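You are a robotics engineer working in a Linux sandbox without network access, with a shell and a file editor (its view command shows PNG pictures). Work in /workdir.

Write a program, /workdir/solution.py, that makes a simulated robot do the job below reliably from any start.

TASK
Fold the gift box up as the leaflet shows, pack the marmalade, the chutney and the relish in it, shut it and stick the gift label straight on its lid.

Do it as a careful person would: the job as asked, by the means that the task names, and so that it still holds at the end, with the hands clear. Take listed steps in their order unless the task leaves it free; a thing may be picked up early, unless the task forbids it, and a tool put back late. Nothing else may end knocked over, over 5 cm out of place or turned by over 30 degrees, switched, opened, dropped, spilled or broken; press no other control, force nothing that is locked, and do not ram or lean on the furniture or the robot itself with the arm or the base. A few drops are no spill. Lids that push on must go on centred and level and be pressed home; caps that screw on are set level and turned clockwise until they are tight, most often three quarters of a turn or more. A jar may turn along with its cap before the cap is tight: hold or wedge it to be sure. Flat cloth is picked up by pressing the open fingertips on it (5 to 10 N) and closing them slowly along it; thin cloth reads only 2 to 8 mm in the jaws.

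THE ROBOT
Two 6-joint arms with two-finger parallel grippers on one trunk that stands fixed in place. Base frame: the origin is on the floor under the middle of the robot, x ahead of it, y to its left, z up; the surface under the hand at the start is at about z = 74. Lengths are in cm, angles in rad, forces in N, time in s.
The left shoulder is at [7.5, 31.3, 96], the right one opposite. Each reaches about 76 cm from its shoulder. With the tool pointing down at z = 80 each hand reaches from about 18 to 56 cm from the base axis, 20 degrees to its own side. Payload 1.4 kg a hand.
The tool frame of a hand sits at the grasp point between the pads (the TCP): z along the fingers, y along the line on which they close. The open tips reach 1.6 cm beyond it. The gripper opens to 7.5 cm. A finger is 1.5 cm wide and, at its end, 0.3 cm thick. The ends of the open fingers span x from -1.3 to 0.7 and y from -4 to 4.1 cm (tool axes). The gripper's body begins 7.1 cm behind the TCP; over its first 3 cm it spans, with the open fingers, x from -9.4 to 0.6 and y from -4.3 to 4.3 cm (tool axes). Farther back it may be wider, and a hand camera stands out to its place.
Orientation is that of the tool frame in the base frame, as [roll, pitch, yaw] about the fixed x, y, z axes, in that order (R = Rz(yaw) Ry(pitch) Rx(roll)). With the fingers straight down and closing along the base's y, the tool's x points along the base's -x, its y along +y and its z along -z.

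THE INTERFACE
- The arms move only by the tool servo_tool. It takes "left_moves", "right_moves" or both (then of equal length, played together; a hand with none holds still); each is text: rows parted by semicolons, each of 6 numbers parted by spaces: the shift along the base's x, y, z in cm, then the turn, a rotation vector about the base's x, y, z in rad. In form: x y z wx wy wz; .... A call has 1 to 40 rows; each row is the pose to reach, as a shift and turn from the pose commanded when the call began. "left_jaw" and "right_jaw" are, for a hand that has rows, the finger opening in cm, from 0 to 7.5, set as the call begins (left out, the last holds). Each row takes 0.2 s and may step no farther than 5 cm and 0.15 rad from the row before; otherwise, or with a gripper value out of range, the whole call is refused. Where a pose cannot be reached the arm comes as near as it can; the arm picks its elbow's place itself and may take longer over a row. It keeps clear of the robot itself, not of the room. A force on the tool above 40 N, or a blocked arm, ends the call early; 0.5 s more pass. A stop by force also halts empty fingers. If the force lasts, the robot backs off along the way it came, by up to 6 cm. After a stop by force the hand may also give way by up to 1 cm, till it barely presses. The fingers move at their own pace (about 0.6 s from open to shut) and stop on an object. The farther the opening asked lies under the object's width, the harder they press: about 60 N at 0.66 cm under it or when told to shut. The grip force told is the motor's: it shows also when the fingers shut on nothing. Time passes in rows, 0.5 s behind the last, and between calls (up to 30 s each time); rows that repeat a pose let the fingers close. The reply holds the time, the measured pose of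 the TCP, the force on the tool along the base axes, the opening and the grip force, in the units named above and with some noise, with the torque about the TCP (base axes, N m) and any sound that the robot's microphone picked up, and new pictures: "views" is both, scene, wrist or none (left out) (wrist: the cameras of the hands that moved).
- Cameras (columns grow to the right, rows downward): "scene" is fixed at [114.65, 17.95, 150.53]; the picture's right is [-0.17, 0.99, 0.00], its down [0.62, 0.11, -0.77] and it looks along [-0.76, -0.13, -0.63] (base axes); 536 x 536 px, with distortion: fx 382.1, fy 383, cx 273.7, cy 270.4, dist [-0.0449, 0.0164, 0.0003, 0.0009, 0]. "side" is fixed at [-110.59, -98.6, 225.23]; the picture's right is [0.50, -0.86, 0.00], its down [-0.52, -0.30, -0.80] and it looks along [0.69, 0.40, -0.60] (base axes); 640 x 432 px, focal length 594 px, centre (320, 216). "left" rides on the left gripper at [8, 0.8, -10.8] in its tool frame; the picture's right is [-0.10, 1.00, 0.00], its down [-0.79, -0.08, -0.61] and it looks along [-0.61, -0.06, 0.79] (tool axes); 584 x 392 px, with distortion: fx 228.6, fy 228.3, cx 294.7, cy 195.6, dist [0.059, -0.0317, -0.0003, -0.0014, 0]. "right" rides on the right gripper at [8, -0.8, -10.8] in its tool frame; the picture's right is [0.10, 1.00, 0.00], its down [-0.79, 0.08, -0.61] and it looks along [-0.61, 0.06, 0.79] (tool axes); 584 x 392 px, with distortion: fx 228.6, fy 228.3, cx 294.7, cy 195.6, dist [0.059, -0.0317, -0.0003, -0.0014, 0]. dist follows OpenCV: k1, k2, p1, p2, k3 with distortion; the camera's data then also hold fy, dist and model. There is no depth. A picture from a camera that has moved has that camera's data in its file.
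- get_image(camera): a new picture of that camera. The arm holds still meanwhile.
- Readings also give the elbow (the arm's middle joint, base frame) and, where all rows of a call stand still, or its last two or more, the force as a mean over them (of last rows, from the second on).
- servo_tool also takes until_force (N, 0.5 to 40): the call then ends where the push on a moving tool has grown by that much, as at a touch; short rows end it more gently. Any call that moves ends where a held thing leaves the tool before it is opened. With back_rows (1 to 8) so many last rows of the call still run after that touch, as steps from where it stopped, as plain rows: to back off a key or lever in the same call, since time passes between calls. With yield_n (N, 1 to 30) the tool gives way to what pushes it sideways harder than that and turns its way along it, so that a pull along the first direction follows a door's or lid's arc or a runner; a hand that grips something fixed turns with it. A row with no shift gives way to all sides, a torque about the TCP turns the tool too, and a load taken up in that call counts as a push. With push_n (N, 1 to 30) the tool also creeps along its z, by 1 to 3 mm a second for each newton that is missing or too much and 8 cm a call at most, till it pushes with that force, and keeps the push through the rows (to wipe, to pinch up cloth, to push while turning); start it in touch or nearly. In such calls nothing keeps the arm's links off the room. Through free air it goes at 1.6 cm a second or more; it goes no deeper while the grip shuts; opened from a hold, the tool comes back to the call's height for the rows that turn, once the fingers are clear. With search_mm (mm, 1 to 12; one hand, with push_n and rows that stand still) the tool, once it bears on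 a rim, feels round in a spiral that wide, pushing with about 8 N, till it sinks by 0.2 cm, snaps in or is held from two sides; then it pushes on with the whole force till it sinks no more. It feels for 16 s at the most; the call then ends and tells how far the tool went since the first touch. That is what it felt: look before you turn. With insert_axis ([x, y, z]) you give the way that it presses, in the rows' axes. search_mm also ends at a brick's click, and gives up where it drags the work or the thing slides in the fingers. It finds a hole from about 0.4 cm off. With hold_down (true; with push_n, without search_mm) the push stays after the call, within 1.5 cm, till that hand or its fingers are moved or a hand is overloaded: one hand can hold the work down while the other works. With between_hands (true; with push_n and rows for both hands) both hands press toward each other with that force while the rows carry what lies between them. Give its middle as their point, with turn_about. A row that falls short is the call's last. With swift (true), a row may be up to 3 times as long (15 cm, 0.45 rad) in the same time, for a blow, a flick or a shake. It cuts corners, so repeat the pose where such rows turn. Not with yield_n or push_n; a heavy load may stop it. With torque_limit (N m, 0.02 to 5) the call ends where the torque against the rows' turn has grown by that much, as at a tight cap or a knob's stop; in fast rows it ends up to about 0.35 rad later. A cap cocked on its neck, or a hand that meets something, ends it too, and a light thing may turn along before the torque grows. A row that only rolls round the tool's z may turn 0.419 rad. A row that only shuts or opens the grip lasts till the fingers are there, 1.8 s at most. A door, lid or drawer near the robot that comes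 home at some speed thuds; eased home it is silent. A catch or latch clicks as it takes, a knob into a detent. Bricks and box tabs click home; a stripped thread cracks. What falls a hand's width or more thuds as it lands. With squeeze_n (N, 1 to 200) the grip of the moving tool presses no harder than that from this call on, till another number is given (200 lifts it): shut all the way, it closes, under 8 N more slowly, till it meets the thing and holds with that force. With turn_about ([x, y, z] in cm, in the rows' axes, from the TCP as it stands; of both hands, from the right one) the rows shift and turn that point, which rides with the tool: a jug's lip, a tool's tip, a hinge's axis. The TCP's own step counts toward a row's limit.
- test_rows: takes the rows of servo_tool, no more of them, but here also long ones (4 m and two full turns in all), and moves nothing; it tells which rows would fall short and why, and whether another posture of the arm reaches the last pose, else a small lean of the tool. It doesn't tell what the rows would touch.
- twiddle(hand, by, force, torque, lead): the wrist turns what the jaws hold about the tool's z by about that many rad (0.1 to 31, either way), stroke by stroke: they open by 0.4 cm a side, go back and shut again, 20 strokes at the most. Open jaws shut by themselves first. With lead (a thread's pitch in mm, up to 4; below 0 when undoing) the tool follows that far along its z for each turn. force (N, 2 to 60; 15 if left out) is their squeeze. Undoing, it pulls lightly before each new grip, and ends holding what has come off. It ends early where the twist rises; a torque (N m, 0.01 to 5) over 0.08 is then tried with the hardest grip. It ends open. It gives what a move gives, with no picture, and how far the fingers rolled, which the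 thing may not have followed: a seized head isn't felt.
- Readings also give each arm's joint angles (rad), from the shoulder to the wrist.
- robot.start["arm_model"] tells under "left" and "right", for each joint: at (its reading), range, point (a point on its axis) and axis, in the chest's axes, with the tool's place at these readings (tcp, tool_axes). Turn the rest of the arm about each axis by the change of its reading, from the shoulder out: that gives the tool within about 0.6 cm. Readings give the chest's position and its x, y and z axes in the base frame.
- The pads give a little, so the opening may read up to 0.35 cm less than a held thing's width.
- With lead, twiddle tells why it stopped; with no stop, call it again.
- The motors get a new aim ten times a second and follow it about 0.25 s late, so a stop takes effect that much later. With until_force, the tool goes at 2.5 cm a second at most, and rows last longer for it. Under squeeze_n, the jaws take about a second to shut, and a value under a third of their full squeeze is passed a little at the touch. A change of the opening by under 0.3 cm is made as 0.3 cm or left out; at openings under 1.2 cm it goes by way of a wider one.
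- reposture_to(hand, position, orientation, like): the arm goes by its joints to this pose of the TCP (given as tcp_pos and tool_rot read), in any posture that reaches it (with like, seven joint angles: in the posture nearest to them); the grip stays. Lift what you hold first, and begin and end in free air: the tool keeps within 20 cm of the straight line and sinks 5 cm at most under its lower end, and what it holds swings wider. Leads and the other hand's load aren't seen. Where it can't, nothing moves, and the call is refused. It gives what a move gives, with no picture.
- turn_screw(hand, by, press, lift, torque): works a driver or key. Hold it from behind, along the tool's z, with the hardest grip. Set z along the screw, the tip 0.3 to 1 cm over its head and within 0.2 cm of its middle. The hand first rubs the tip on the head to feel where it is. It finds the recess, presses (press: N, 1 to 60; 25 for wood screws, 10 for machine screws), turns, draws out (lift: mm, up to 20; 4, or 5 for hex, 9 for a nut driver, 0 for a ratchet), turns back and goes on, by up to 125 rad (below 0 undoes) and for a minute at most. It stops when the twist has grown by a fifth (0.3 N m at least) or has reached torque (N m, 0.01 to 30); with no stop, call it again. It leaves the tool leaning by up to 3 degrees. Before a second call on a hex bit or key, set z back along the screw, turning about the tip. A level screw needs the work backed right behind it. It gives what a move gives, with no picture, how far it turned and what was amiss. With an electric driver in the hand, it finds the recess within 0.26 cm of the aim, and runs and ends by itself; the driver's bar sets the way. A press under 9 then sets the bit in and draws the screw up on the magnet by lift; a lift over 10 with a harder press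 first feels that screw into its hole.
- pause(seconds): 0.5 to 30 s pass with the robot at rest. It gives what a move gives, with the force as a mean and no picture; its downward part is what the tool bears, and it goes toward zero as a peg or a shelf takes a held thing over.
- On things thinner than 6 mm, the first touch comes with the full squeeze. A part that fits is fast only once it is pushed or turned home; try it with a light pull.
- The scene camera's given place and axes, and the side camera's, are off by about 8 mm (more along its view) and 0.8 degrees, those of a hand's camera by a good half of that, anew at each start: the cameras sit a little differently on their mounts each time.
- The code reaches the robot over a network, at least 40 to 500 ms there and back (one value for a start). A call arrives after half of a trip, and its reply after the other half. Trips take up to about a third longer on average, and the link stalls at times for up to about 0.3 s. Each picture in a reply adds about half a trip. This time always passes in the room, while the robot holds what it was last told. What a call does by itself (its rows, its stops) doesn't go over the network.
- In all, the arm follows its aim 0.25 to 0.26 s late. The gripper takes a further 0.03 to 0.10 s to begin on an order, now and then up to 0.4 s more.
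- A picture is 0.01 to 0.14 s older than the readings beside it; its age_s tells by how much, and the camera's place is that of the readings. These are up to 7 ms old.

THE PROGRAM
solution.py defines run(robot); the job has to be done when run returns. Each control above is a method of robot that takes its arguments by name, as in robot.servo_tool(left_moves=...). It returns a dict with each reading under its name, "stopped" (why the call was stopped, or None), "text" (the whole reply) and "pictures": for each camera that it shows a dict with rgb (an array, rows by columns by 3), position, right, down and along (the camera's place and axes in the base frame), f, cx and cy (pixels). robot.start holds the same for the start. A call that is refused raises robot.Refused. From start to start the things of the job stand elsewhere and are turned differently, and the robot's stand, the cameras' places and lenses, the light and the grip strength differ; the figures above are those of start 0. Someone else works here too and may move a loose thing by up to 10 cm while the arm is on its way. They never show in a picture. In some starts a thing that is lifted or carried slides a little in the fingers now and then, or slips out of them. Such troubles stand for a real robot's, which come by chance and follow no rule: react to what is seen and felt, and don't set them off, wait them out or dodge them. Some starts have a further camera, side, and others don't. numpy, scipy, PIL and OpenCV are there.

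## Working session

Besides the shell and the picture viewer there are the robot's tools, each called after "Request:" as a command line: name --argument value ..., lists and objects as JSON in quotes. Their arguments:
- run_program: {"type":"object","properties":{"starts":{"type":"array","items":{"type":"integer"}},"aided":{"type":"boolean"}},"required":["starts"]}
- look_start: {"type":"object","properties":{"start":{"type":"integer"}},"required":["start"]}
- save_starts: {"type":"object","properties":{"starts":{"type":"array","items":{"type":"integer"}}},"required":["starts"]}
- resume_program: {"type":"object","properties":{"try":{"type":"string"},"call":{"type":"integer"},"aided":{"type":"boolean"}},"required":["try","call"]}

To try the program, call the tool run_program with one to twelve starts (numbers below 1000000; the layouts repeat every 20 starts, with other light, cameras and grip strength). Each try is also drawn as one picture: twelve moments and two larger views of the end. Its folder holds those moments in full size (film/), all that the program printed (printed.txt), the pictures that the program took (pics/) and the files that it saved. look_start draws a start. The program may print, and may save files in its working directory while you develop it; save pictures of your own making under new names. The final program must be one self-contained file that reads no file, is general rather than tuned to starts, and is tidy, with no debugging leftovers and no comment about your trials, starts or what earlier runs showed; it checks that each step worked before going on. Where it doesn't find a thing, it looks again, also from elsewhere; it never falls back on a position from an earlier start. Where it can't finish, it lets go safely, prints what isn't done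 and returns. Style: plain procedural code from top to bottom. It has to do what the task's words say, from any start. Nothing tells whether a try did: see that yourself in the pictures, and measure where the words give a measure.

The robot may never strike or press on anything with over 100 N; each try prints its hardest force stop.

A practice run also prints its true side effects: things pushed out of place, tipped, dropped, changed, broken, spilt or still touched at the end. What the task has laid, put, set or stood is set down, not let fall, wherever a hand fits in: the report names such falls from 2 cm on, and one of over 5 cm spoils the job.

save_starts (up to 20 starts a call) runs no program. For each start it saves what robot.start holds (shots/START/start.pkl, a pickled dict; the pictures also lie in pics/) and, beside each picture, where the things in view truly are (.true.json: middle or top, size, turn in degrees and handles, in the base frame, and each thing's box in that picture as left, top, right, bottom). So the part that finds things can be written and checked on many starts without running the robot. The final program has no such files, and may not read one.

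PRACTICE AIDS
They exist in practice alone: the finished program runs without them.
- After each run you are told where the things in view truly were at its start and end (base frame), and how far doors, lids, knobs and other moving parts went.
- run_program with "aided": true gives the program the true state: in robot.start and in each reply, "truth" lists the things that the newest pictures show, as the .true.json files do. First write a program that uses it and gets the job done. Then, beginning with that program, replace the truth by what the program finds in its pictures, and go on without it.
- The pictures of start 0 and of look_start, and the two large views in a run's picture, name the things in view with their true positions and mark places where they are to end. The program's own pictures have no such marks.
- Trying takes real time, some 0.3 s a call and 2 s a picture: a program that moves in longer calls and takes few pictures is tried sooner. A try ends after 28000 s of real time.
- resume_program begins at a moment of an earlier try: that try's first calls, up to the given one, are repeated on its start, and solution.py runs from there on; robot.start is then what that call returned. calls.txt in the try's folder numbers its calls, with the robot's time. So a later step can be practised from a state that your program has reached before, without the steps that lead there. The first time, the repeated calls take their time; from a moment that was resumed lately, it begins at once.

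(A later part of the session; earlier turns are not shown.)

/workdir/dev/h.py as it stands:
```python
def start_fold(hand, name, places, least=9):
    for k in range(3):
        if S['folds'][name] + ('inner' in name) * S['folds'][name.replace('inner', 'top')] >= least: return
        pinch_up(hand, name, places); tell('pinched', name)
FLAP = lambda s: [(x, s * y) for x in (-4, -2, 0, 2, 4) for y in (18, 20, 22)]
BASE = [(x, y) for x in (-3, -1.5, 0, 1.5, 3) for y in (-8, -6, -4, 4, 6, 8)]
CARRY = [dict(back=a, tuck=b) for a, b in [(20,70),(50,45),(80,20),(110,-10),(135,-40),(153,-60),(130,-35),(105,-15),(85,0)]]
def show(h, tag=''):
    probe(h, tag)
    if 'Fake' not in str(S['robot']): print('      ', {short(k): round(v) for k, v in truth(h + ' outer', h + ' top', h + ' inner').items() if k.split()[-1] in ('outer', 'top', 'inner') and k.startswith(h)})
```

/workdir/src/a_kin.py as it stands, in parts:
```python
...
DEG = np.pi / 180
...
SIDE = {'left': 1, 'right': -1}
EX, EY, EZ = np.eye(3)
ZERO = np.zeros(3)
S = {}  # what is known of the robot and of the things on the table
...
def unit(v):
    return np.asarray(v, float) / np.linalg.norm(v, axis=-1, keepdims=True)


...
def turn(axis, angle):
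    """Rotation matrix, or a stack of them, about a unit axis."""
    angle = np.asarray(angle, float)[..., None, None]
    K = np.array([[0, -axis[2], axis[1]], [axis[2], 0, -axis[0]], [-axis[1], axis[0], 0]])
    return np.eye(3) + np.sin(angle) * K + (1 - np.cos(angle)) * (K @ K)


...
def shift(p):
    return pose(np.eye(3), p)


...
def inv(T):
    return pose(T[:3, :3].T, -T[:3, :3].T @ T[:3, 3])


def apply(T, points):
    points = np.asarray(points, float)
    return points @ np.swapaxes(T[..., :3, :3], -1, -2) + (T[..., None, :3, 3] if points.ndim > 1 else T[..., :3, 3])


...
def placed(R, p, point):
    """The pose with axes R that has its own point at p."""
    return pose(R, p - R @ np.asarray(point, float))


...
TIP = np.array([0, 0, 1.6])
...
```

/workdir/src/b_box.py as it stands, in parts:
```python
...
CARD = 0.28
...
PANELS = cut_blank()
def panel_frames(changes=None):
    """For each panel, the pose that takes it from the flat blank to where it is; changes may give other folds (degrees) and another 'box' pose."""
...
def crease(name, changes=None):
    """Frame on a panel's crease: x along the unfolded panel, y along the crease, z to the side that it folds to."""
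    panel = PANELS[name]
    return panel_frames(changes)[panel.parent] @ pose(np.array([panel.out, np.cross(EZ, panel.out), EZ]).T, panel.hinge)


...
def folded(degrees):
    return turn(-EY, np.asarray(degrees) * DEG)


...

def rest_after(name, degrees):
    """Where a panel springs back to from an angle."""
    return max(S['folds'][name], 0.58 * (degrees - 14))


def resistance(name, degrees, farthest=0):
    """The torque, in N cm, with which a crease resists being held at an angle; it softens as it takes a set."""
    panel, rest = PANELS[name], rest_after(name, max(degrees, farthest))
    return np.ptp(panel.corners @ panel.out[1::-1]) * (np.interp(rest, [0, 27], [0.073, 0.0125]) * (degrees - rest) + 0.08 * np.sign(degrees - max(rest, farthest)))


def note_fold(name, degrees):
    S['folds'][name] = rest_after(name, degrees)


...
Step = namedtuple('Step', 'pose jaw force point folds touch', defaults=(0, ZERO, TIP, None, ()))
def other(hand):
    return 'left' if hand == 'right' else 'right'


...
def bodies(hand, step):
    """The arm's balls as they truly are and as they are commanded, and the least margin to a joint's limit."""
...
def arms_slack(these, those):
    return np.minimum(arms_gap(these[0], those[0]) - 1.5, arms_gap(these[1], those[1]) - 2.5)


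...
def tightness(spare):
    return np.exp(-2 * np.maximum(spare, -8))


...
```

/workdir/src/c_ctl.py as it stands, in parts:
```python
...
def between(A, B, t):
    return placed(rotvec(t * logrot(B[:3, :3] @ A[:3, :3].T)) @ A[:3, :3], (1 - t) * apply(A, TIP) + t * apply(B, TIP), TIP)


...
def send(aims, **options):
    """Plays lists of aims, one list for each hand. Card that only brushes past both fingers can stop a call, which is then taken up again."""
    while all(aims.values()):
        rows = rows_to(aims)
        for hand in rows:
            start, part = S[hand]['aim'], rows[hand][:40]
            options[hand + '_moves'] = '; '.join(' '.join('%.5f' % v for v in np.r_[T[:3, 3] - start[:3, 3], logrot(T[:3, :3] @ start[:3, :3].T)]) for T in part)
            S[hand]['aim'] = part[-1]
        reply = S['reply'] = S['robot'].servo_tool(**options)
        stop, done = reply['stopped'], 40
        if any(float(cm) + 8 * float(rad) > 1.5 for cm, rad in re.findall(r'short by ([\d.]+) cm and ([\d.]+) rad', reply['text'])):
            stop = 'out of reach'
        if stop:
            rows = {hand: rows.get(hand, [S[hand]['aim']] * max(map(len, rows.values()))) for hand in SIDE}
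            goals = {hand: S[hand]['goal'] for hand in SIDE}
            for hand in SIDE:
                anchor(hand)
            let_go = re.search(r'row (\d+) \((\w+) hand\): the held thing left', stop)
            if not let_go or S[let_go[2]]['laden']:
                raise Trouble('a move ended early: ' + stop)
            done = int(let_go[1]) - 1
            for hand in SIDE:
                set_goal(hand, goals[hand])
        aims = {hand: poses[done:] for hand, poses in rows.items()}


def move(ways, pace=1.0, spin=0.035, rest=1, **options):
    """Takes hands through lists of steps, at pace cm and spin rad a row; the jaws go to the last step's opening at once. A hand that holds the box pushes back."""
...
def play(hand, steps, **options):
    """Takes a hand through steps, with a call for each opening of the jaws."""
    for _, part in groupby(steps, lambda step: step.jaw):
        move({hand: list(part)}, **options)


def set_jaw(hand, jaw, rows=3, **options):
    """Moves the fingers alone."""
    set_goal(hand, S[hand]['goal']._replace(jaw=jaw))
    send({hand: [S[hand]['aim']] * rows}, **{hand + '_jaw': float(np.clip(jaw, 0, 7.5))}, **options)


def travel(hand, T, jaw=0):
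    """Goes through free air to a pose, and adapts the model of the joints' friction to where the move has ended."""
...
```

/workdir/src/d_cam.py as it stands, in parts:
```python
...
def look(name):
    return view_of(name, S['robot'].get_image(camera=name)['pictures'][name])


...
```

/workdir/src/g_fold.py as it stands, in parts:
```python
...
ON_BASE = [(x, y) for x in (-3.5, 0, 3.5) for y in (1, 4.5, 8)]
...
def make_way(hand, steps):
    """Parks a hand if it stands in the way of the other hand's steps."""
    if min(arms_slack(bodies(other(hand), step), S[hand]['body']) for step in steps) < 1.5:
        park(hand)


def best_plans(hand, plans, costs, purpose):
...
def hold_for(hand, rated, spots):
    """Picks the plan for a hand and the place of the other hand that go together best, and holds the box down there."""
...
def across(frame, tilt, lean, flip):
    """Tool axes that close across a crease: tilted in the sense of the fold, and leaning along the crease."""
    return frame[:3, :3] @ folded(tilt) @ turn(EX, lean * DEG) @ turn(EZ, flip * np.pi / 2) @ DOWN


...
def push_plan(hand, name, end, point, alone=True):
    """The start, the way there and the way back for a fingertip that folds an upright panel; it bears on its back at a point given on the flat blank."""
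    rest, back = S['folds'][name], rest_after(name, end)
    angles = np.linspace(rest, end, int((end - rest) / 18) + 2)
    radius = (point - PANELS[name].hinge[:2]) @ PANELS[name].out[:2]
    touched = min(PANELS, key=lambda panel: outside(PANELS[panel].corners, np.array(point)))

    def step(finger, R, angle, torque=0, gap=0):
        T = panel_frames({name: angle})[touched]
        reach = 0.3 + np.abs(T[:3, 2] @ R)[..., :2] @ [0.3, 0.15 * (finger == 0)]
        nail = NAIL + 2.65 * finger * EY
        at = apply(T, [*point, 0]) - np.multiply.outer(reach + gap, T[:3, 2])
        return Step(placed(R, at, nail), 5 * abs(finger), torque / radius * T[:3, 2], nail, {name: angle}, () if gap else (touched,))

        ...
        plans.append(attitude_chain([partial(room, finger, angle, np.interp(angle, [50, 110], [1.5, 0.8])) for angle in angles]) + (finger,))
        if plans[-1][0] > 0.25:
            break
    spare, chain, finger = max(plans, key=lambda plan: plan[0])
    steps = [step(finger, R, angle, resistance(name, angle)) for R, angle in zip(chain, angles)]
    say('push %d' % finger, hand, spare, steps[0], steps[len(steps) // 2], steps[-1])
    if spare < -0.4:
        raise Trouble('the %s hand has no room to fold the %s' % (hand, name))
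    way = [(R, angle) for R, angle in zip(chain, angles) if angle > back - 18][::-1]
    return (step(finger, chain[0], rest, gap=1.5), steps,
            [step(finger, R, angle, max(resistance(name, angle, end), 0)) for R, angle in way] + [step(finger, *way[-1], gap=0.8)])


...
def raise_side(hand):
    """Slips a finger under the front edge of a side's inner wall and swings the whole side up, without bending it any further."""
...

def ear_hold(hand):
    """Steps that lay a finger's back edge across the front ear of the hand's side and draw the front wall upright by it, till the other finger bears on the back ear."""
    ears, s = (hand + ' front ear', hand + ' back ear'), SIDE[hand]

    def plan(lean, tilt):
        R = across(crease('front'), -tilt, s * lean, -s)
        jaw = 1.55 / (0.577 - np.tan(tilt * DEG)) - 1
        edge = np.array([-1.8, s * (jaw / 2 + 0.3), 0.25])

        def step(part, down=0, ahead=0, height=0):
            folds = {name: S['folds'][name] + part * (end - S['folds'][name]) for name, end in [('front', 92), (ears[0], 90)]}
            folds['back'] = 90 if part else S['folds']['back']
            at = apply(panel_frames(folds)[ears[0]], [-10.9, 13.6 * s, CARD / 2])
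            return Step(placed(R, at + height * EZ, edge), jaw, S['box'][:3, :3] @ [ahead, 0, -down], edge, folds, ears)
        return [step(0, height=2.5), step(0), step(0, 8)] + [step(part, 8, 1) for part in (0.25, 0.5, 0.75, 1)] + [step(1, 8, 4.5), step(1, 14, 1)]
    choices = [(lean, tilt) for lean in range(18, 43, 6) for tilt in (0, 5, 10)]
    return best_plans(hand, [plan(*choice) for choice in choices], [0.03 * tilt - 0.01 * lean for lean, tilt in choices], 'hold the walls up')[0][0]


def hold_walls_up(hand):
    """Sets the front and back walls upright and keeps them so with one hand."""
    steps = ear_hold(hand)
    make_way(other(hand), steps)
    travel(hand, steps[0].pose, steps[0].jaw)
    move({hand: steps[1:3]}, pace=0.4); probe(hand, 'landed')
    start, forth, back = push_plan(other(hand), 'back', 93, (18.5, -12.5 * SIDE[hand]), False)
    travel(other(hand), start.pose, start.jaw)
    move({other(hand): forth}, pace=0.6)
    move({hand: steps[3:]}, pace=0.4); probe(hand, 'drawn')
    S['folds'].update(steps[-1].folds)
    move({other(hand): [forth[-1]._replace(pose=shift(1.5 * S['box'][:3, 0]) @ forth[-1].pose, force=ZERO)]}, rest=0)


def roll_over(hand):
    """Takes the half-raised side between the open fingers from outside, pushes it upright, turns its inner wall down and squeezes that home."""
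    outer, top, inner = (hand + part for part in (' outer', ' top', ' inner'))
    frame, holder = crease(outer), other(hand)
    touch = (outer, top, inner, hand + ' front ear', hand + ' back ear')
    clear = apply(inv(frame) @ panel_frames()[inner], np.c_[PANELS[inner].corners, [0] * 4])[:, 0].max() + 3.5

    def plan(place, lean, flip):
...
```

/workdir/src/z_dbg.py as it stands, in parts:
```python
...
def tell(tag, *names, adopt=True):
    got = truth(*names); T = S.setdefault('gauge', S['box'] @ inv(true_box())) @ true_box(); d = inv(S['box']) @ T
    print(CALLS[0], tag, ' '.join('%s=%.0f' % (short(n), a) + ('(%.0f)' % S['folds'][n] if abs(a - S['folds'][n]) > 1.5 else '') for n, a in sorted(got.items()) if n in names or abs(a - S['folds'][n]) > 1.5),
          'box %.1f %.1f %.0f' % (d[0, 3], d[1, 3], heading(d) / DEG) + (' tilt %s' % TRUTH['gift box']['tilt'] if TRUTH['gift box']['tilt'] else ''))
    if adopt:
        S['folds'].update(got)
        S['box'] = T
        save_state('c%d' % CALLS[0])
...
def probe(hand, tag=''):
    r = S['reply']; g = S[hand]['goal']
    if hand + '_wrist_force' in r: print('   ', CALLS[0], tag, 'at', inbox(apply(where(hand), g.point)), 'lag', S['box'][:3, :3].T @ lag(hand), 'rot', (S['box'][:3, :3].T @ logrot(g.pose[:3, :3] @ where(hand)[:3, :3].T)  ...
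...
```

```bash
cd /workdir
python3 - <<'EOF'
p='/workdir/src/g_fold.py'; s=open(p).read()
a=s.index("def ear_hold")
s=s[:a]+'''def ear_hold(hand):
    """Steps that lay a finger's back edge across the back ear of the hand's side and draw the back wall upright by it, till the other finger bears on the front ear."""
    ears, s = (hand + ' back ear', hand + ' front ear'), SIDE[hand]

    def plan(lean, tilt):
        R = across(crease('front'), -tilt, s * lean, -s)
        span = 1.5 / (0.577 - np.tan(tilt * DEG))
        edge, along = np.array([-1.8, s * (0.2 - span / 2), 0.25]), 6.8 - span

        def step(part, down=0, ahead=0, height=0):
            folds = {name: S['folds'][name] + part * (end - S['folds'][name]) for name, end in [('back', 93), (ears[0], 90)]}
            at = apply(panel_frames(folds)[ears[0]], [13.28 - 0.58 * along, (9.49 + along) * s, CARD / 2])
            return Step(placed(R, at + height * EZ, edge), span - 1, S['box'][:3, :3] @ [-ahead, 0, -down], edge, {**folds, 'front': 90}, ears)
        return [step(0, height=2.5), step(0), step(0, 7)] + [step(part, 7, 1.5) for part in (0.2, 0.4, 0.6, 0.8, 1)] + [step(1, 8, 4.5), step(1, 14, 1)]
    choices = [(lean, tilt) for lean in range(18, 43, 6) for tilt in (4, 8, 12)]
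    return best_plans(hand, [plan(*choice) for choice in choices], [0.03 * tilt - 0.01 * lean for lean, tilt in choices], 'hold the walls up')[0][0]


def hold_walls_up(hand):
    """Sets the front and back walls upright and keeps them so with one hand."""
    helper, drawing = other(hand), ear_hold(hand)

    def plan(place, lean, flip):
        def step(angle, jaw, out=0, torque=0):
            frame = crease('front')
            return Step(placed(across(frame, angle - 90, lean, flip), apply(frame, folded(angle) @ [3.3 + out, place, 0]), TIP), jaw, ZERO, TIP, {'front': angle}, ('front',))
        return [step(S['folds']['front'], 4.5, 5), step(S['folds']['front'], 4.5), step(91, 0), step(91, 3), step(91, 3, 5)]
    choices = [(place * SIDE[hand], lean, flip) for place in (3, 4.5) for lean in range(-30, 31, 10) for flip in (1, -1)]
    plans = [plan(*choice) for choice in choices]
    room = np.array([min(arms_slack(bodies(helper, steps[k]), bodies(hand, drawing[-1])) for k in (2, 4)) for steps in plans])
    steps = best_plans(helper, plans, 3 * tightness(room / 3), 'take the front wall')[0][0]
    make_way(hand, steps)
    travel(helper, steps[0].pose, steps[0].jaw)
    move({helper: steps[1:2]})
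    set_jaw(helper, 0, 1, squeeze_n=30)
    move({helper: steps[2:3]})
    S['folds']['front'] = 90
    travel(hand, drawing[0].pose, drawing[0].jaw)
    move({hand: drawing[1:3]}, pace=0.4); probe(hand, 'landed')
    move({hand: drawing[3:]}, pace=0.4); probe(hand, 'drawn')
    S['folds'].update(drawing[-1].folds, back=90)
    set_jaw(helper, 3, 1, squeeze_n=200)
    move({helper: steps[4:]}, rest=0)


def roll_over(hand):
    """Takes the half-raised side between the open fingers from outside, pushes it upright, turns its inner wall down and squeezes that home."""
    outer, top, inner = (hand + part for part in (' outer', ' top', ' inner'))
    frame, holder = crease(outer), other(hand)
    touch = (outer, top, inner, hand + ' front ear', hand + ' back ear')
    clear = apply(inv(frame) @ panel_frames()[inner], np.c_[PANELS[inner].corners, [0] * 4])[:, 0].max() + 3.5

    def plan(first, last, lean, flip):
        def step(out, height, tilt, jaw, wall=0, rolled=0, push=0, down=0):
            point, place = np.array([0, -flip * max(jaw, 0.95) / 2, 1.6]), np.interp(height, [2, 4.5], [last, first])
            folds = {outer: wall, top: rolled / 2, inner: rolled / 2} if wall else None
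            return Step(placed(across(frame, tilt, lean, flip), apply(frame, [out, place, height]), point), jaw, -push * frame[:3, 0] - down * EZ, point, folds, touch if wall else ())
        return [step(clear, 5.2, -45, 4.4), step(5.5, 5, -45, 4.4, 60, 25, 1), step(2.8, 5, -45, 4.4, 82, 25, 1.5), step(0.9, 5.1, -42, 4.4, 90, 50, 3, 2), step(0.5, 5, -25, 4.4, 90, 85, 2.5, 2),
                step(0.4, 4.6, -10, 4.4, 90, 110, 2, 3), step(0.4, 3.6, -4, 4.4, 90, 140, 1.5, 4), step(0.3, 2.2, 0, 4.4, 90, 150, 1, 3), step(0.14, 2.2, 0, 0, 90, 180, 0, 3),
                step(0.14, 1.6, 0, 1, 90, 180, -3, 9), step(1.2, 2.2, 0, 5, 90, 180), step(1.2, 9, 0, 5, 90, 180)]
    choices = [(first, last, lean, flip) for first, last in [(0, 0), (0, 1.5), (0, -1.5), (1, -1), (-1, 1)] for lean in range(-42, 43, 6) for flip in (1, -1)]
    rated = best_plans(hand, [plan(*choice) for choice in choices], [0.004 * abs(lean) + 0.03 * abs(first - last) for first, last, lean, _ in choices], 'roll its side over')
    steps = hold_for(hand, rated, ON_BASE) if S['folds'][holder + ' top'] > 45 else rated[0][0]
    travel(hand, steps[0].pose, steps[0].jaw)
    move({hand: steps[1:3]}, pace=0.6)
    return steps
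'''
open(p,'w').write(s)
EOF
cat > dev/f1.py <<'EOF'
def job():
    move({'left': [Step(shift([-1.5,0,1]) @ S['left']['goal'].pose, 5.5)]}); S['folds']['left outer'] = 42
    hold_walls_up('right'); tell('walls', 'front', 'back')
    steps = roll_over('left')
    play('left', steps[3:8], pace=0.4); show('left')
    a, b = steps[7:9]
    for t in (.33, .66, 1): move({'left': [b._replace(pose=between(a.pose, b.pose, t), jaw=(t < 1) * (4.4 - 3.45 * t))]}, pace=0.4)
    show('left')
    set_jaw('left', 1.5); set_jaw('left', 1); show('left')
    move({'left': steps[9:10]}, pace=0.3); show('left')
    set_jaw('left', 2.5); show('left')
    play('left', steps[10:]); show('left')
    S['folds'].update(steps[-1].folds); tell('rolled', 'left outer', 'left top', 'left inner')
EOF
./go dev/f1.py 072_start9/c218 off
```

```text
  hold the walls up r -0.84 (5.4 -7.5 5.9 z+2+4-8 x-1+8+4) (2.6 -7.4 6.0 z+2+4-8 x-1+8+4) (0.9 -7.3 5.4 z+2+4-8 x-1+8+4)
    step 7 (0.8 -7.2 5.6 z+2+5-7 x-1+7+5) right wing#55 -0.84
    step 7 (0.9 -7.3 5.4 z+2+4-8 x-1+8+4) right wing#55 -0.84
    step 7 (0.8 -7.2 5.9 z+1+6-7 x-1+7+6) right wing#55 -0.84
TROUBLE the right hand has no room to hold the walls up
```

```bash
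cd /workdir && python3 - <<'EOF'
p='/workdir/src/g_fold.py'; s=open(p).read()
s=s.replace("[('back', 93), (ears[0], 90)]","[('back', 91), (ears[0], 90)]")
open(p,'w').write(s)
EOF
./go dev/f1.py 072_start9/c218 off
```

```text
  hold the walls up r -0.60 (5.5 -7.6 5.5 z+2+3-8 x-1+9+3) (2.9 -7.5 5.6 z+2+3-8 x-1+9+3) (1.2 -7.4 5.1 z+2+3-8 x-1+9+3)
    step 7 (1.2 -7.4 5.1 z+2+3-8 x-1+9+3) right wing#52 -0.60
    step 7 (1.1 -7.2 5.7 z+2+5-7 x-1+7+5) right wing#55 -0.60
    step 7 (1.1 -7.3 5.3 z+2+4-8 x-1+8+4) right wing#52 -0.61
TROUBLE the right hand has no room to hold the walls up
```

```bash
cd /workdir && python3 - <<'EOF'
p='/workdir/src/g_fold.py'; s=open(p).read()
a=s.index("    def plan(lean, tilt):\n        R = across(crease('front')"); b=s.index("def hold_walls_up")
s=s[:a]+'''    def plan(lean, swing):
        R = across(crease('front'), 0, s * lean, -s) @ turn(unit([1, 0, -1]), -s * swing * DEG)
        jaw = 2.8 * np.cos(swing * DEG) - 1
        edge = np.array([-1.8, -s * (jaw / 2 + 0.3), 0.25])

        def step(part, down=0, ahead=0, height=0):
            folds = {name: S['folds'][name] + part * (end - S['folds'][name]) for name, end in [('back', 92), (ears[0], 90)]}
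            at = apply(panel_frames(folds)[ears[0]], [10.9, 13.6 * s, CARD / 2])
            return Step(placed(R, at + height * EZ, edge), jaw, S['box'][:3, :3] @ [-ahead, 0, -down], edge, {**folds, 'front': 90}, ears)
        return [step(0, height=2.5), step(0), step(0, 7)] + [step(part, 7, 1.5) for part in (0.2, 0.4, 0.6, 0.8, 1)] + [step(1, 8, 4.5), step(1, 14, 1)]
    choices = [(lean, swing) for lean in range(18, 43, 6) for swing in (0, 10, 20, 30)]
    return best_plans(hand, [plan(*choice) for choice in choices], [0.01 * (swing - lean) for lean, swing in choices], 'hold the walls up')[0][0]


'''+s[b:]
open(p,'w').write(s)
EOF
./go dev/f1.py 072_start9/c218 off
```

```text
  hold the walls up r -1.13 (4.3 -7.6 7.0 z+0+6-7 x+0+7+6) (1.7 -7.4 6.4 z+0+6-7 x+0+7+6) (0.2 -7.2 5.4 z+0+6-7 x+0+7+6)
    step 7 (0.2 -7.2 5.4 z+0+6-7 x+0+7+6) right wing#55 -1.13
    step 7 (0.2 -7.2 5.2 z+0+5-7 x+0+7+5) right wing#55 -1.21
    step 7 (0.2 -7.3 5.0 z+0+4-8 x+0+8+4) right wing#55 -1.28
TROUBLE the right hand has no room to hold the walls up
```

```bash
cd /workdir && sed -i 's/turn(unit(\[1, 0, -1\]), -s \* swing/turn(unit([1, 0, -1]), s * swing/' src/g_fold.py && ./go dev/f1.py 072_start9/c218 off
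```

```text
  hold the walls up r -0.31 (4.8 -7.4 7.0 z+1+6-7 x+1+7+6) (2.1 -7.2 6.4 z+1+6-7 x+1+7+6) (0.6 -7.1 5.4 z+1+6-7 x+1+7+6)
  tight: step 7 of 10 right wing#55 -0.31
  take the front wall l 0.62 (-7.2 3.0 3.1 z+4-3-8 x+1+8-3) (-5.6 3.0 3.4 z-0-3-8 x-0+8-3) (-5.6 3.0 3.4 z-0-3-8 x-0+8-3)
  roll its side over l -0.16 (-1.0 13.8 6.7 z+6-5-5 x-7-4-4) (-0.3 8.0 3.9 z+6-0-7 x-7-0-6) (1.0 9.5 1.7 z+6+0-7 x-7-0-6)
  tight: step 9 of 12 left top#54 -0.16
```

Request:
resume_program --try "072_start9" --call 218 --aided true

```text
start 9: the program ran to its end; ended at 696 s after 26 calls; force stops 1, the hardest at 40 N; side effects: jam box right front ear is still touched; jam box left inner is still touched; picture: runs/083_start9/film.png
truly, at the start (base frame, cm): gift box middle [35.3, 2.1, 74.1], turned -79.0 degrees; marmalade middle [43.5, 27.5, 76.7], turned 24.0 degrees; gift box inside top [35.7, 2.2, 74.3], turned -79.0 degrees; chutney middle [39.0, 34.4, 76.7], turned 33.0 degrees; relish middle [34.5, 41.2, 76.7], turned 42.0 degrees; gift label middle [41.8, -32.0, 81.5], turned -110.0 degrees; gift box front wall middle [26.6, 0.3, 74.1], turned to 0.0 degrees (shut 90.0, open 0.0); gift box right front ear middle [29.1, -11.4, 74.1], turned to -0.0 degrees (shut 90.0, open 0.0); gift box right outer wall middle [37.9, -10.8, 74.1], turned to -0.0 degrees (shut 90.0, open 0.0); gift box left front ear middle [24.3, 12.1, 74.1], turned to -0.0 degrees (shut 90.0, open 0.0); gift box right wall top middle [38.6, -14.3, 74.1], turned to 0.0 degrees (shut 90.0, open 0.0); gift box left inner wall middle [31.3, 21.9, 74.1], turned to 0.0 degrees (shut 90.0, open 0.0); gift box left outer wall middle [32.7, 14.9, 74.1], turned to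 -0.0 degrees (shut 90.0, open 0.0); gift box back wall middle [44.0, 3.8, 74.1], turned to -0.0 degrees (shut 90.0, open 0.0); gift box left wall top middle [32.0, 18.4, 74.1], turned to 0.0 degrees (shut 90.0, open 0.0); gift box right inner wall middle [39.3, -17.7, 74.1], turned to 0.0 degrees (shut 90.0, open 0.0)
truly, at the end (base frame, cm): gift box middle [40.3, -3.1, 77.0], turned -90.0 degrees; marmalade middle [43.5, 27.5, 76.7], turned 24.0 degrees; gift box inside top [40.7, -3.1, 77.1], turned -90.0 degrees; chutney middle [39.0, 34.4, 76.7], turned 33.0 degrees; relish middle [34.5, 41.2, 76.7], turned 42.0 degrees; gift label middle [41.8, -32.1, 81.5], turned -109.0 degrees; gift box right front ear middle [37.2, -12.3, 77.4], turned to 107.9 degrees (shut 90.0, open 0.0); gift box right back ear middle [43.5, -13.3, 77.1], turned to 84.7 degrees (shut 90.0, open 0.0); gift box right outer wall middle [40.4, -15.8, 74.2], turned to 16.6 degrees (shut 90.0, open 0.0); gift box right lid wing middle [45.1, -17.1, 85.2], turned to -0.1 degrees (shut 90.0, open 0.0); gift box back wall middle [45.9, -4.0, 80.1], turned to 91.0 degrees (shut 90.0, open 0.0); gift box left outer wall middle [40.3, 5.9, 83.0], turned to 80.1 degrees (shut 90.0, open 0.0); gift box left front ear middle [37.3, 5.2, 82.6], turned to 89.2 degrees (shut 90.0, open 0.0); gift box front wall middle [34.8, -4.0, 80.0], turned to 92.1 degrees (shut 90.0, open 0.0); gift box lid middle [45.1, -6.5, 88.4], turned to 7.4 degrees (shut 90.0, open 0.0); gift box left back ear middle [43.4, 5.2, 82.6], turned to 89.0 degrees (shut 90.0, open 0.0)
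truly, parts that move: gift box front wall turns from 90 (shut) to 0 (open) degrees: 0 at the start, 0 to 92.1 on the way, 92.1 at the end; gift box right front ear turns from 90 (shut) to 0 (open) degrees: -0 at the start, -0 to 107.9 on the way, 107.9 at the end; gift box right outer wall turns from 90 (shut) to 0 (open) degrees: -0 at the start, -0 to 16.6 on the way, 16.6 at the end; gift box left front ear turns from 90 (shut) to 0 (open) degrees: -0 at the start, -0 to 89.2 on the way, 89.2 at the end; gift box right wall top turns from 90 (shut) to 0 (open) degrees: 0 at the start, 0 to 0.3 on the way, 0.3 at the end; gift box left inner wall turns from 90 (shut) to 0 (open) degrees: 0 at the start, -15.9 to 16.6 on the way, -15.9 at the end; gift box left outer wall turns from 90 (shut) to 0 (open) degrees: -0 at the start, -0 to 80.2 on the way, 80.1 at the end; gift box back wall turns from 90 (shut) to 0 (open) degrees: -0 at the start, -0 to 91.5 on the way, 91 at the end
  hold the walls up r -0.31
  tight: step 7 of 10 right wing#55 -0.31
    233 landed at [ 5.41 -9.96  6.73] lag [0.13 0.1  0.07] rot [ 0. -0.  0.] F [ 2. -1. 10.] gap 1.8 0.0
    234 drawn at [ 1.18 -9.9   5.06] lag [0.18 0.41 0.18] rot [-0. -1.  1.] F [-1. -1. 16.] gap 1.74 0.0
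237 walls back=90 front=90 lbe=86(81) lfe=86(81) rbe=85(90) box 0.3 -0.0 -1
  roll its side over l -0.16
  tight: step 9 of 12 left top#54 -0.16
!! stopped 242 stopped in row 33 (left hand): the force on the tool passed its limit at 40 N (t
TROUBLE a move ended early: stopped in row 33 (left hand): the force on the tool passed its limit at 40 N (the readings are from after the stop); the commanded pose is now the measured one
```

```bash
cd /workdir && ls runs/083_start9/film; python3 -c "
import sys; sys.path.insert(0,'dev')
from PIL import Image; import glob
fs=sorted(glob.glob('runs/083_start9/film/*'))[-4:]
ims=[Image.open(f) for f in fs]; print([i.size for i in ims])
W=Image.new('RGB',(1200,900))
for k,i in enumerate(ims): W.paste(i.resize((600,450)),(600*(k%2),450*(k//2)))
W.save('v/a.png')"; tail -8 runs/083_start9/calls.txt | cut -c1-150
```

```text
00_624s.png
01_624s.png
02_624s.png
03_624s.png
04_624s.png
05_660s.png
06_660s.png
07_672s.png
08_672s.png
09_672s.png
10_696s.png
11_696s.png
[(640, 400), (640, 400), (640, 400), (640, 400)]
237 671.9 s get_image
238 672.8 s reposture_to
239 681.5 s servo_tool
240 683.3 s servo_tool
241 687.3 s servo_tool
242 694.6 s servo_tool
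243 695.4 s reposture_to
244 696.1 s reposture_to
```

View /workdir/v/a.png

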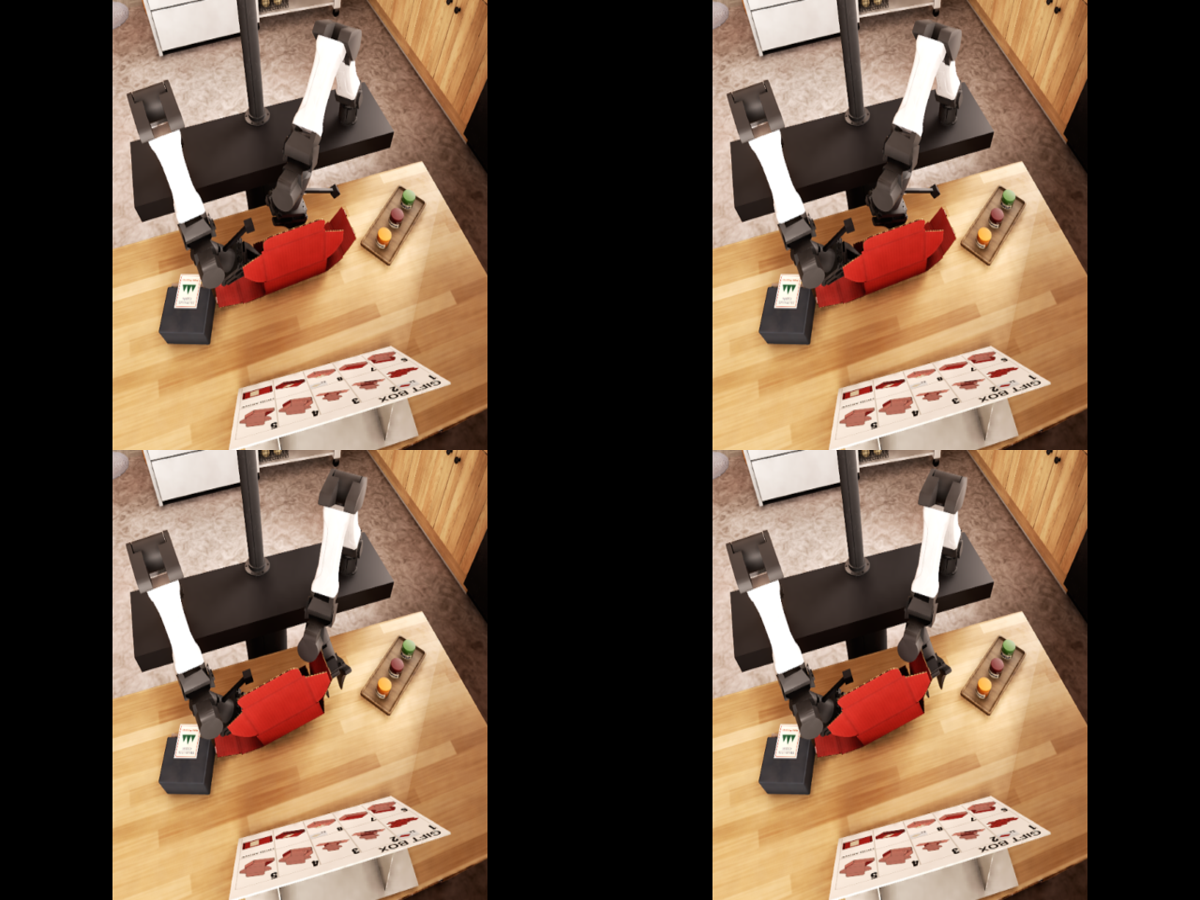

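```bash
cd /workdir && sed -i 's/^    move({hand: steps\[1:3\]}, pace=0.6)\n    return steps//' src/g_fold.py && python3 - <<'EOF'
p='/workdir/src/g_fold.py'; s=open(p).read()
s=s.replace("    move({hand: steps[1:3]}, pace=0.6)\n    return steps","    return steps")
open(p,'w').write(s)
p='/workdir/dev/h.py'; s=open(p).read()
s=s.replace("if k.split()[-1] in ('outer', 'top', 'inner') and k.startswith(h)})","if k.split()[-1] in ('outer', 'top', 'inner', 'ear') and k.startswith(h)}, TRUTH['gift box']['tilt'])")
open(p,'w').write(s)
EOF
cat > dev/f1.py <<'EOF'
def job():
    steps = roll_over('left'); show('left')
    for st in steps[1:8]:
        move({'left': [st]}, pace=0.4); show('left')
        if TRUTH['gift box']['tilt'] > 5: look('left'); return
    a, b = steps[7:9]
    for t in (.33, .66, 1): move({'left': [b._replace(pose=between(a.pose, b.pose, t), jaw=(t < 1) * (4.4 - 3.45 * t))]}, pace=0.4)
    show('left')
    set_jaw('left', 1.5); set_jaw('left', 1); show('left')
    move({'left': steps[9:10]}, pace=0.3); show('left')
    set_jaw('left', 2.5); show('left')
    play('left', steps[10:]); show('left')
    S['folds'].update(steps[-1].folds); tell('rolled', 'left outer', 'left top', 'left inner')
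EOF
./go dev/f1.py 083_start9/c237
```

```text
(no output)
```

Request:
resume_program --try "083_start9" --call 237 --aided true

```text
start 9: the program ran to its end; ended at 690 s after 9 calls; force stops 0; side effects: jam box left side is still touched; jam box right front ear is still touched; jam box right back ear is still touched; jam box left inner is still touched; picture: runs/084_start9/film.png
truly, at the start (base frame, cm): gift box middle [35.3, 2.1, 74.1], turned -79.0 degrees; marmalade middle [43.5, 27.5, 76.7], turned 24.0 degrees; gift box inside top [35.7, 2.2, 74.3], turned -79.0 degrees; chutney middle [39.0, 34.4, 76.7], turned 33.0 degrees; relish middle [34.5, 41.2, 76.7], turned 42.0 degrees; gift label middle [41.8, -32.0, 81.5], turned -110.0 degrees; gift box front wall middle [26.6, 0.3, 74.1], turned to 0.0 degrees (shut 90.0, open 0.0); gift box right front ear middle [29.1, -11.4, 74.1], turned to -0.0 degrees (shut 90.0, open 0.0); gift box right outer wall middle [37.9, -10.8, 74.1], turned to -0.0 degrees (shut 90.0, open 0.0); gift box left front ear middle [24.3, 12.1, 74.1], turned to -0.0 degrees (shut 90.0, open 0.0); gift box right wall top middle [38.6, -14.3, 74.1], turned to 0.0 degrees (shut 90.0, open 0.0); gift box left inner wall middle [31.3, 21.9, 74.1], turned to 0.0 degrees (shut 90.0, open 0.0); gift box left outer wall middle [32.7, 14.9, 74.1], turned to -0.0 degrees (shut 90.0, open 0.0); gift box back wall middle [44.0, 3.8, 74.1], turned to -0.0 degrees (shut 90.0, open 0.0); gift box left wall top middle [32.0, 18.4, 74.1], turned to 0.0 degrees (shut 90.0, open 0.0); gift box right inner wall middle [39.3, -17.7, 74.1], turned to 0.0 degrees (shut 90.0, open 0.0)
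truly, at the end (base frame, cm): gift box middle [40.3, -2.7, 75.6], turned -90.0 degrees; marmalade middle [43.5, 27.5, 76.7], turned 24.0 degrees; gift box inside top [40.7, -2.7, 75.8], turned -90.0 degrees; chutney middle [39.0, 34.4, 76.7], turned 33.0 degrees; relish middle [34.5, 41.2, 76.7], turned 42.0 degrees; gift label middle [41.8, -32.0, 81.5], turned -110.0 degrees; gift box left wall top middle [40.2, 7.3, 84.0], turned to -9.4 degrees (shut 90.0, open 0.0); gift box left outer wall middle [40.2, 7.1, 80.4], turned to 79.2 degrees (shut 90.0, open 0.0); gift box left front ear middle [37.2, 6.3, 80.1], turned to 88.9 degrees (shut 90.0, open 0.0); gift box right back ear middle [43.4, -12.2, 77.3], turned to 97.8 degrees (shut 90.0, open 0.0); gift box right front ear middle [37.2, -12.1, 77.3], turned to 99.8 degrees (shut 90.0, open 0.0); gift box left inner wall middle [40.2, 8.9, 87.1], turned to -16.1 degrees (shut 90.0, open 0.0); gift box left back ear middle [43.3, 6.3, 80.1], turned to 89.0 degrees (shut 90.0, open 0.0); gift box right lid wing middle [45.0, -15.5, 85.8], turned to -0.1 degrees (shut 90.0, open 0.0); gift box right outer wall middle [40.3, -15.7, 74.1], turned to 8.8 degrees (shut 90.0, open 0.0); gift box back wall middle [45.9, -3.2, 78.9], turned to 91.3 degrees (shut 90.0, open 0.0)
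truly, parts that move: gift box front wall turns from 90 (shut) to 0 (open) degrees: 0 at the start, 0 to 90.4 on the way, 90.4 at the end; gift box right front ear turns from 90 (shut) to 0 (open) degrees: -0 at the start, -0 to 99.8 on the way, 99.8 at the end; gift box right outer wall turns from 90 (shut) to 0 (open) degrees: -0 at the start, -0 to 8.8 on the way, 8.8 at the end; gift box left front ear turns from 90 (shut) to 0 (open) degrees: -0 at the start, -0 to 88.9 on the way, 88.9 at the end; gift box right wall top turns from 90 (shut) to 0 (open) degrees: 0 at the start, 0 to 0.3 on the way, 0.3 at the end; gift box left inner wall turns from 90 (shut) to 0 (open) degrees: 0 at the start, -16.1 to 16.6 on the way, -16.1 at the end; gift box left outer wall turns from 90 (shut) to 0 (open) degrees: -0 at the start, -0 to 79.2 on the way, 79.2 at the end; gift box back wall turns from 90 (shut) to 0 (open) degrees: -0 at the start, -0 to 91.3 on the way, 91.3 at the end
  roll its side over l -0.16
  tight: step 9 of 12 left top#54 -0.16
    240  at [-0.98 20.41  6.89] lag [-0.02 -0.12  0.01] rot [-0. -0. -0.] F [0. 1. 0.] gap 4.44 0.2
       {'li': 16, 'lt': 1, 'lo': 40} 0
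    242  at [-0.64 16.03  5.15] lag [-0.36 -0.71 -0.01] rot [-0.  0. -2.] F [-4.  8.  4.] gap 4.4 0.1
       {'li': 2, 'lt': -5, 'lo': 69, 'lfe': 88, 'lbe': 88} 2
    244  at [-0.11 13.38  5.83] lag [-0.89 -0.76 -0.69] rot [ 0.  2. -2.] F [-5.  9.  5.] gap 4.4 0.1
       {'li': -16, 'lt': -9, 'lo': 79, 'lfe': 89, 'lbe': 89} 9
```

```bash
cd /workdir
python3 - <<'EOF'
p='/workdir/src/g_fold.py'; s=open(p).read()
s=s.replace('''    rest, back = S['folds'][name], rest_after(name, end)
    angles = np.linspace(rest, end, int((end - rest) / 18) + 2)''','''    rest, back = S['folds'][name], rest_after(name, end)
    angles, sense = np.linspace(rest, end, int(abs(end - rest) / 18) + 2), np.sign(end - rest)''')
s=s.replace("at = apply(T, [*point, 0]) - np.multiply.outer(reach + gap, T[:3, 2])","at = apply(T, [*point, CARD / 2]) - np.multiply.outer(reach + gap + CARD / 2, sense * T[:3, 2])")
s=s.replace("if angle > back - 18]","if sense * (angle - back) > -18]").replace("max(resistance(name, angle, end), 0))","sense * max(sense * resistance(name, angle, end), 0))")
open(p,'w').write(s)
p='/workdir/src/b_box.py'; s=open(p).read()
a=s.index("def rest_after"); b=s.index("def note_fold")
s=s[:a]+'''def rest_after(name, degrees):
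    """Where a panel springs back to from an angle."""
    return max(S['folds'][name], 0.58 * (degrees - 14)) if degrees >= 0 else min(S['folds'][name], 0.58 * (degrees + 14))


def resistance(name, degrees, farthest=None):
    """The torque, in N cm, with which a crease resists being held at an angle, also on the way back from a farther one; it softens as it takes a set."""
    panel, rest = PANELS[name], rest_after(name, farthest or degrees)
    return np.ptp(panel.corners @ panel.out[1::-1]) * (np.interp(abs(rest), [0, 27], [0.073, 0.0125]) * (degrees - rest) + 0.08 * np.sign(degrees - (farthest or rest)))


'''+s[b:]
open(p,'w').write(s)
p='/workdir/dev/f1.py'; s=open(p).read()
s=s.replace("def job():\n","""def job():
    S['folds']['lid'] = 7
    start, forth, back = push_plan('left', 'lid', -50, (21.5, 0), False)
    travel('left', start.pose, start.jaw); move({'left': forth}, pace=0.6); move({'left': back}, spin=0.06, rest=0); note_fold('lid', -50)
    tell('lid', 'lid', 'back', 'front')
""")
open(p,'w').write(s)
EOF
./go dev/f1.py 083_start9/c237 off 2>&1 | head -5
```

```text
Traceback (most recent call last):
  File "<string>", line 4, in <module>
    try: s.job()
         ~~~~~^^
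  File "/workdir/solution.py", line 1061, in job
```

```bash
cd /workdir && ./go dev/f1.py 083_start9/c237 off 2>&1 | tail -5
```

```text
    if TRUTH['gift box']['tilt'] > 5: look('left'); return
       ~~~~~^^^^^^^^^^^^
KeyError: 'gift box'
  push 0 l 0.91 (4.0 -0.2 15.8 z+7-5-1 x+5+7-3) (8.6 -0.2 15.6 z+7-5-1 x+5+7-3) (12.5 -0.2 13.2 z+7-5-1 x+5+7-1)
  roll its side over l 0.62 (-0.0 13.8 6.7 z+4-6-6 x-8-3-3) (-0.0 8.0 3.9 z+4-1-8 x-8-0-4) (0.0 9.5 1.7 z+4+0-8 x-8-0-4)
```

Request:
resume_program --try "083_start9" --call 237 --aided true

```text
start 9: the program ran to its end; ended at 742 s after 45 calls; force stops 0; side effects: jam box right front ear is still touched; jam box right back ear is still touched; picture: runs/085_start9/film.png
truly, at the start (base frame, cm): gift box middle [35.3, 2.1, 74.1], turned -79.0 degrees; marmalade middle [43.5, 27.5, 76.7], turned 24.0 degrees; gift box inside top [35.7, 2.2, 74.3], turned -79.0 degrees; chutney middle [39.0, 34.4, 76.7], turned 33.0 degrees; relish middle [34.5, 41.2, 76.7], turned 42.0 degrees; gift label middle [41.8, -32.0, 81.5], turned -110.0 degrees; gift box front wall middle [26.6, 0.3, 74.1], turned to 0.0 degrees (shut 90.0, open 0.0); gift box right front ear middle [29.1, -11.4, 74.1], turned to -0.0 degrees (shut 90.0, open 0.0); gift box right outer wall middle [37.9, -10.8, 74.1], turned to -0.0 degrees (shut 90.0, open 0.0); gift box left front ear middle [24.3, 12.1, 74.1], turned to -0.0 degrees (shut 90.0, open 0.0); gift box right wall top middle [38.6, -14.3, 74.1], turned to 0.0 degrees (shut 90.0, open 0.0); gift box left inner wall middle [31.3, 21.9, 74.1], turned to 0.0 degrees (shut 90.0, open 0.0); gift box left outer wall middle [32.7, 14.9, 74.1], turned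 to -0.0 degrees (shut 90.0, open 0.0); gift box back wall middle [44.0, 3.8, 74.1], turned to -0.0 degrees (shut 90.0, open 0.0); gift box left wall top middle [32.0, 18.4, 74.1], turned to 0.0 degrees (shut 90.0, open 0.0); gift box right inner wall middle [39.3, -17.7, 74.1], turned to 0.0 degrees (shut 90.0, open 0.0)
truly, at the end (base frame, cm): gift box middle [41.2, -2.1, 74.1], turned -95.0 degrees; marmalade middle [43.5, 27.5, 76.7], turned 24.0 degrees; gift box inside top [41.6, -2.1, 74.3], turned -95.0 degrees; chutney middle [39.0, 34.4, 76.7], turned 33.0 degrees; relish middle [34.5, 41.2, 76.7], turned 42.0 degrees; gift label middle [41.8, -32.0, 81.5], turned -110.0 degrees; gift box left wall top middle [42.1, 7.4, 80.7], turned to 80.6 degrees (shut 90.0, open 0.0); gift box right back ear middle [43.4, -12.2, 77.2], turned to 82.6 degrees (shut 90.0, open 0.0); gift box right front ear middle [37.1, -11.6, 77.3], turned to 82.7 degrees (shut 90.0, open 0.0); gift box left inner wall middle [42.1, 7.0, 77.6], turned to 98.7 degrees (shut 90.0, open 0.0); gift box left outer wall middle [42.1, 7.7, 77.4], turned to 89.6 degrees (shut 90.0, open 0.0); gift box left front ear middle [39.0, 7.7, 77.3], turned to 89.5 degrees (shut 90.0, open 0.0); gift box left back ear middle [45.2, 7.1, 77.2], turned to 89.5 degrees (shut 90.0, open 0.0); gift box right outer wall middle [40.0, -15.1, 74.2], turned to 0.2 degrees (shut 90.0, open 0.0); gift box left lid wing middle [49.4, 8.3, 85.9], turned to -0.0 degrees (shut 90.0, open 0.0); gift box right lid wing middle [47.3, -13.8, 85.9], turned to -0.1 degrees (shut 90.0, open 0.0)
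truly, parts that move: gift box front wall turns from 90 (shut) to 0 (open) degrees: 0 at the start, 0 to 90.4 on the way, 89.4 at the end; gift box right front ear turns from 90 (shut) to 0 (open) degrees: -0 at the start, -0 to 87.2 on the way, 82.7 at the end; gift box right outer wall turns from 90 (shut) to 0 (open) degrees: -0 at the start, -0 to 0.2 on the way, 0.2 at the end; gift box left front ear turns from 90 (shut) to 0 (open) degrees: -0 at the start, -0 to 90 on the way, 89.5 at the end; gift box right wall top turns from 90 (shut) to 0 (open) degrees: 0 at the start, 0 to 0.3 on the way, 0.3 at the end; gift box left inner wall turns from 90 (shut) to 0 (open) degrees: 0 at the start, 0 to 110.9 on the way, 98.7 at the end; gift box left outer wall turns from 90 (shut) to 0 (open) degrees: -0 at the start, -0 to 90.4 on the way, 89.6 at the end; gift box back wall turns from 90 (shut) to 0 (open) degrees: -0 at the start, -0 to 90.4 on the way, 90 at the end
243 lid back=90 front=89 lid=-18(-21) rbe=81(85) rfe=81(87) box 1.1 0.5 -6
    247  at [ 0.11 20.38  6.94] lag [-0.11 -0.09 -0.04] rot [ 0.  0. -0.] F [ 0.  1. -1.] gap 4.36 0.0
       {'li': 16, 'lt': 1, 'lo': 39} 0
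    249  at [ 0.15 15.06  5.54] lag [-0.15  0.26 -0.4 ] rot [1. 1. 0.] F [0. 2. 2.] gap 4.36 0.1
       {'li': 16, 'lt': 1, 'lo': 78, 'lfe': 88, 'lbe': 89} 0
    251  at [ 0.05 12.75  5.42] lag [-0.05 -0.13 -0.28] rot [0. 0. 0.] F [-4.  4.  3.] gap 4.34 0.1
       {'li': 22, 'lt': 8, 'lo': 90, 'lfe': 90, 'lbe': 90} 0
    253  at [-0.02 10.26  5.47] lag [ 0.02  0.46 -0.23] rot [ 1. -0.  0.] F [-2.  4.  2.] gap 4.36 0.0
       {'li': 33, 'lt': 41, 'lo': 90, 'lfe': 90, 'lbe': 90} 0
    255  at [-0.05 10.12  5.32] lag [ 0.05  0.2  -0.18] rot [1. 0. 0.] F [-2.  3.  1.] gap 4.36 0.7
       {'li': 34, 'lt': 63, 'lo': 90, 'lfe': 90, 'lbe': 90} 0
    257  at [ 0.09 10.08  4.89] lag [-0.09  0.14 -0.15] rot [1. 0. 0.] F [-4.  4.  4.] gap 4.36 1.2
       {'li': 34, 'lt': 83, 'lo': 90, 'lfe': 90, 'lbe': 90} 0
    259  at [-0.   10.02  3.65] lag [0.   0.2  0.09] rot [ 1. -0.  0.] F [-4.  4.  4.] gap 4.36 0.4
       {'li': 35, 'lt': 99, 'lo': 90, 'lfe': 90, 'lbe': 90} 0
    261  at [ 0.01 10.01  2.45] lag [-0.01  0.11 -0.11] rot [ 0. -0. -0.] F [-4.  4.  3.] gap 4.36 1.1
       {'li': 45, 'lt': 99, 'lo': 90, 'lfe': 90, 'lbe': 90} 0
!! stopped 264 stopped in row 3 (left hand): the held thing left the tool; the commanded pose i
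    268  at [-0.29 10.14  1.99] lag [ 0.29 -0.18  0.35] rot [-0. -1. -0.] F [ 5. -3.  2.] gap 0.86 34.5
       {'li': 111, 'lt': 69, 'lo': 90, 'lfe': 90, 'lbe': 90} 0
!! stopped 271 stopped in row 3 (left hand): the held thing left the tool; the commanded pose i
    274  at [-0.23 10.07  1.99] lag [ 0.23 -0.11  0.35] rot [-0. -1. -0.] F [ 3. -3.  1.] gap 0.96 1.4
       {'li': 102, 'lt': 79, 'lo': 90, 'lfe': 90, 'lbe': 90} 0
!! 276 heard: click, click
    276  at [-0.82 10.41  0.78] lag [ 0.82 -0.45  0.96] rot [-1. -2.  0.] F [ 1. -4.  7.] gap 0.96 2.1
       {'li': 100, 'lt': 81, 'lo': 90, 'lfe': 90, 'lbe': 90} 0
    278  at [-0.8  11.06  0.84] lag [ 0.8 -1.1  0.9] rot [-2. -2. -0.] F [-0. -4. 10.] gap 2.48 1.1
       {'li': 100, 'lt': 81, 'lo': 90, 'lfe': 90, 'lbe': 90} 0
    280  at [ 0.1  11.33  9.09] lag [-0.1  -0.31  0.05] rot [-0.  0. -1.] F [ 1.  1. -3.] gap 4.98 0.0
       {'li': 99, 'lt': 81, 'lo': 90, 'lfe': 90, 'lbe': 90} 0
282 rolled lbe=90(86) lfe=90(86) li=99(90) lo=90 lt=81(90) rbe=83(81) rfe=83(81) box 0.0 -0.2 -0
```

```bash
cd /workdir
python3 - <<'EOF'
p='/workdir/src/g_fold.py'; s=open(p).read()
s=s.replace("step(0.14, 1.6, 0, 1, 90, 180, -3, 9), step(1.2, 2.2,","step(0.14, 1.8, 0, 1, 90, 180, -3, 7), step(1.2, 2.2,")
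s=s.replace('''    travel(hand, steps[0].pose, steps[0].jaw)
    return steps''','''    travel(hand, steps[0].pose, steps[0].jaw)
    move({hand: steps[1:8]}, pace=0.4); show(hand)
    S['clicks'] = 0
    for _ in range(3):
        if not S['clicks']:
            move({hand: steps[8:9]}, rest=3); show(hand)
            set_jaw(hand, 1, 1); show(hand)
            move({hand: steps[9:10]}, pace=0.3); show(hand)
    move({hand: steps[10:]}, rest=0)
    S['folds'].update(steps[-1].folds)''')
open(p,'w').write(s)
p='/workdir/src/c_ctl.py'; s=open(p).read()
s=s.replace("""        stop, done = reply['stopped'], 40
""","""        stop, done = reply['stopped'], 40
        S['clicks'] = S.get('clicks', 0) + reply['text'].count('click')
""")
open(p,'w').write(s)
EOF
cat > dev/f1.py <<'EOF'
def job():
    g = S['right']['goal']
    move({'right': [g._replace(force=ZERO), Step(shift(2.5 * EZ) @ g.pose, g.jaw)]}); tell('let go', 'front', 'back')
    raise_side('right'); tell('raised', 'right outer', 'right top', 'right inner')
    roll_over('right'); tell('rolled', 'right outer', 'right top', 'right inner')
EOF
./go dev/f1.py 085_start9/c282 off
```

```text
  raise its side r -0.04 (-4.4 -21.3 2.4 z+6+3-6 x-4+8-0) (-1.0 -12.9 10.7 z+6+3-6 x-4+8-0) (-1.1 -14.2 10.4 z+6+3-6 x-4+8-0)
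  tight: step 2 of 14 feeder#11 -0.04
  hold l 0.34 (3.6 4.4 0.4 z+3-3-8 x-0+8-4) (-4.4 -21.3 2.4 z+6+3-6 x-4+8-0)
  roll its side over r 0.04 (-1.0 -13.8 6.7 z+6+5-5 x-7+4-4) (-0.3 -8.0 3.9 z+6+0-7 x-7+0-6) (1.0 -9.5 1.9 z+6+0-7 x-7+0-6)
  tight: step 9 of 12 right top#54 0.04
  hold l -0.64 (3.6 4.4 0.4 z+3-3-8 x-0+8-4) (-1.0 -13.8 6.7 z+6+5-5 x-7+4-4)
TROUBLE the hands have no room side by side
```

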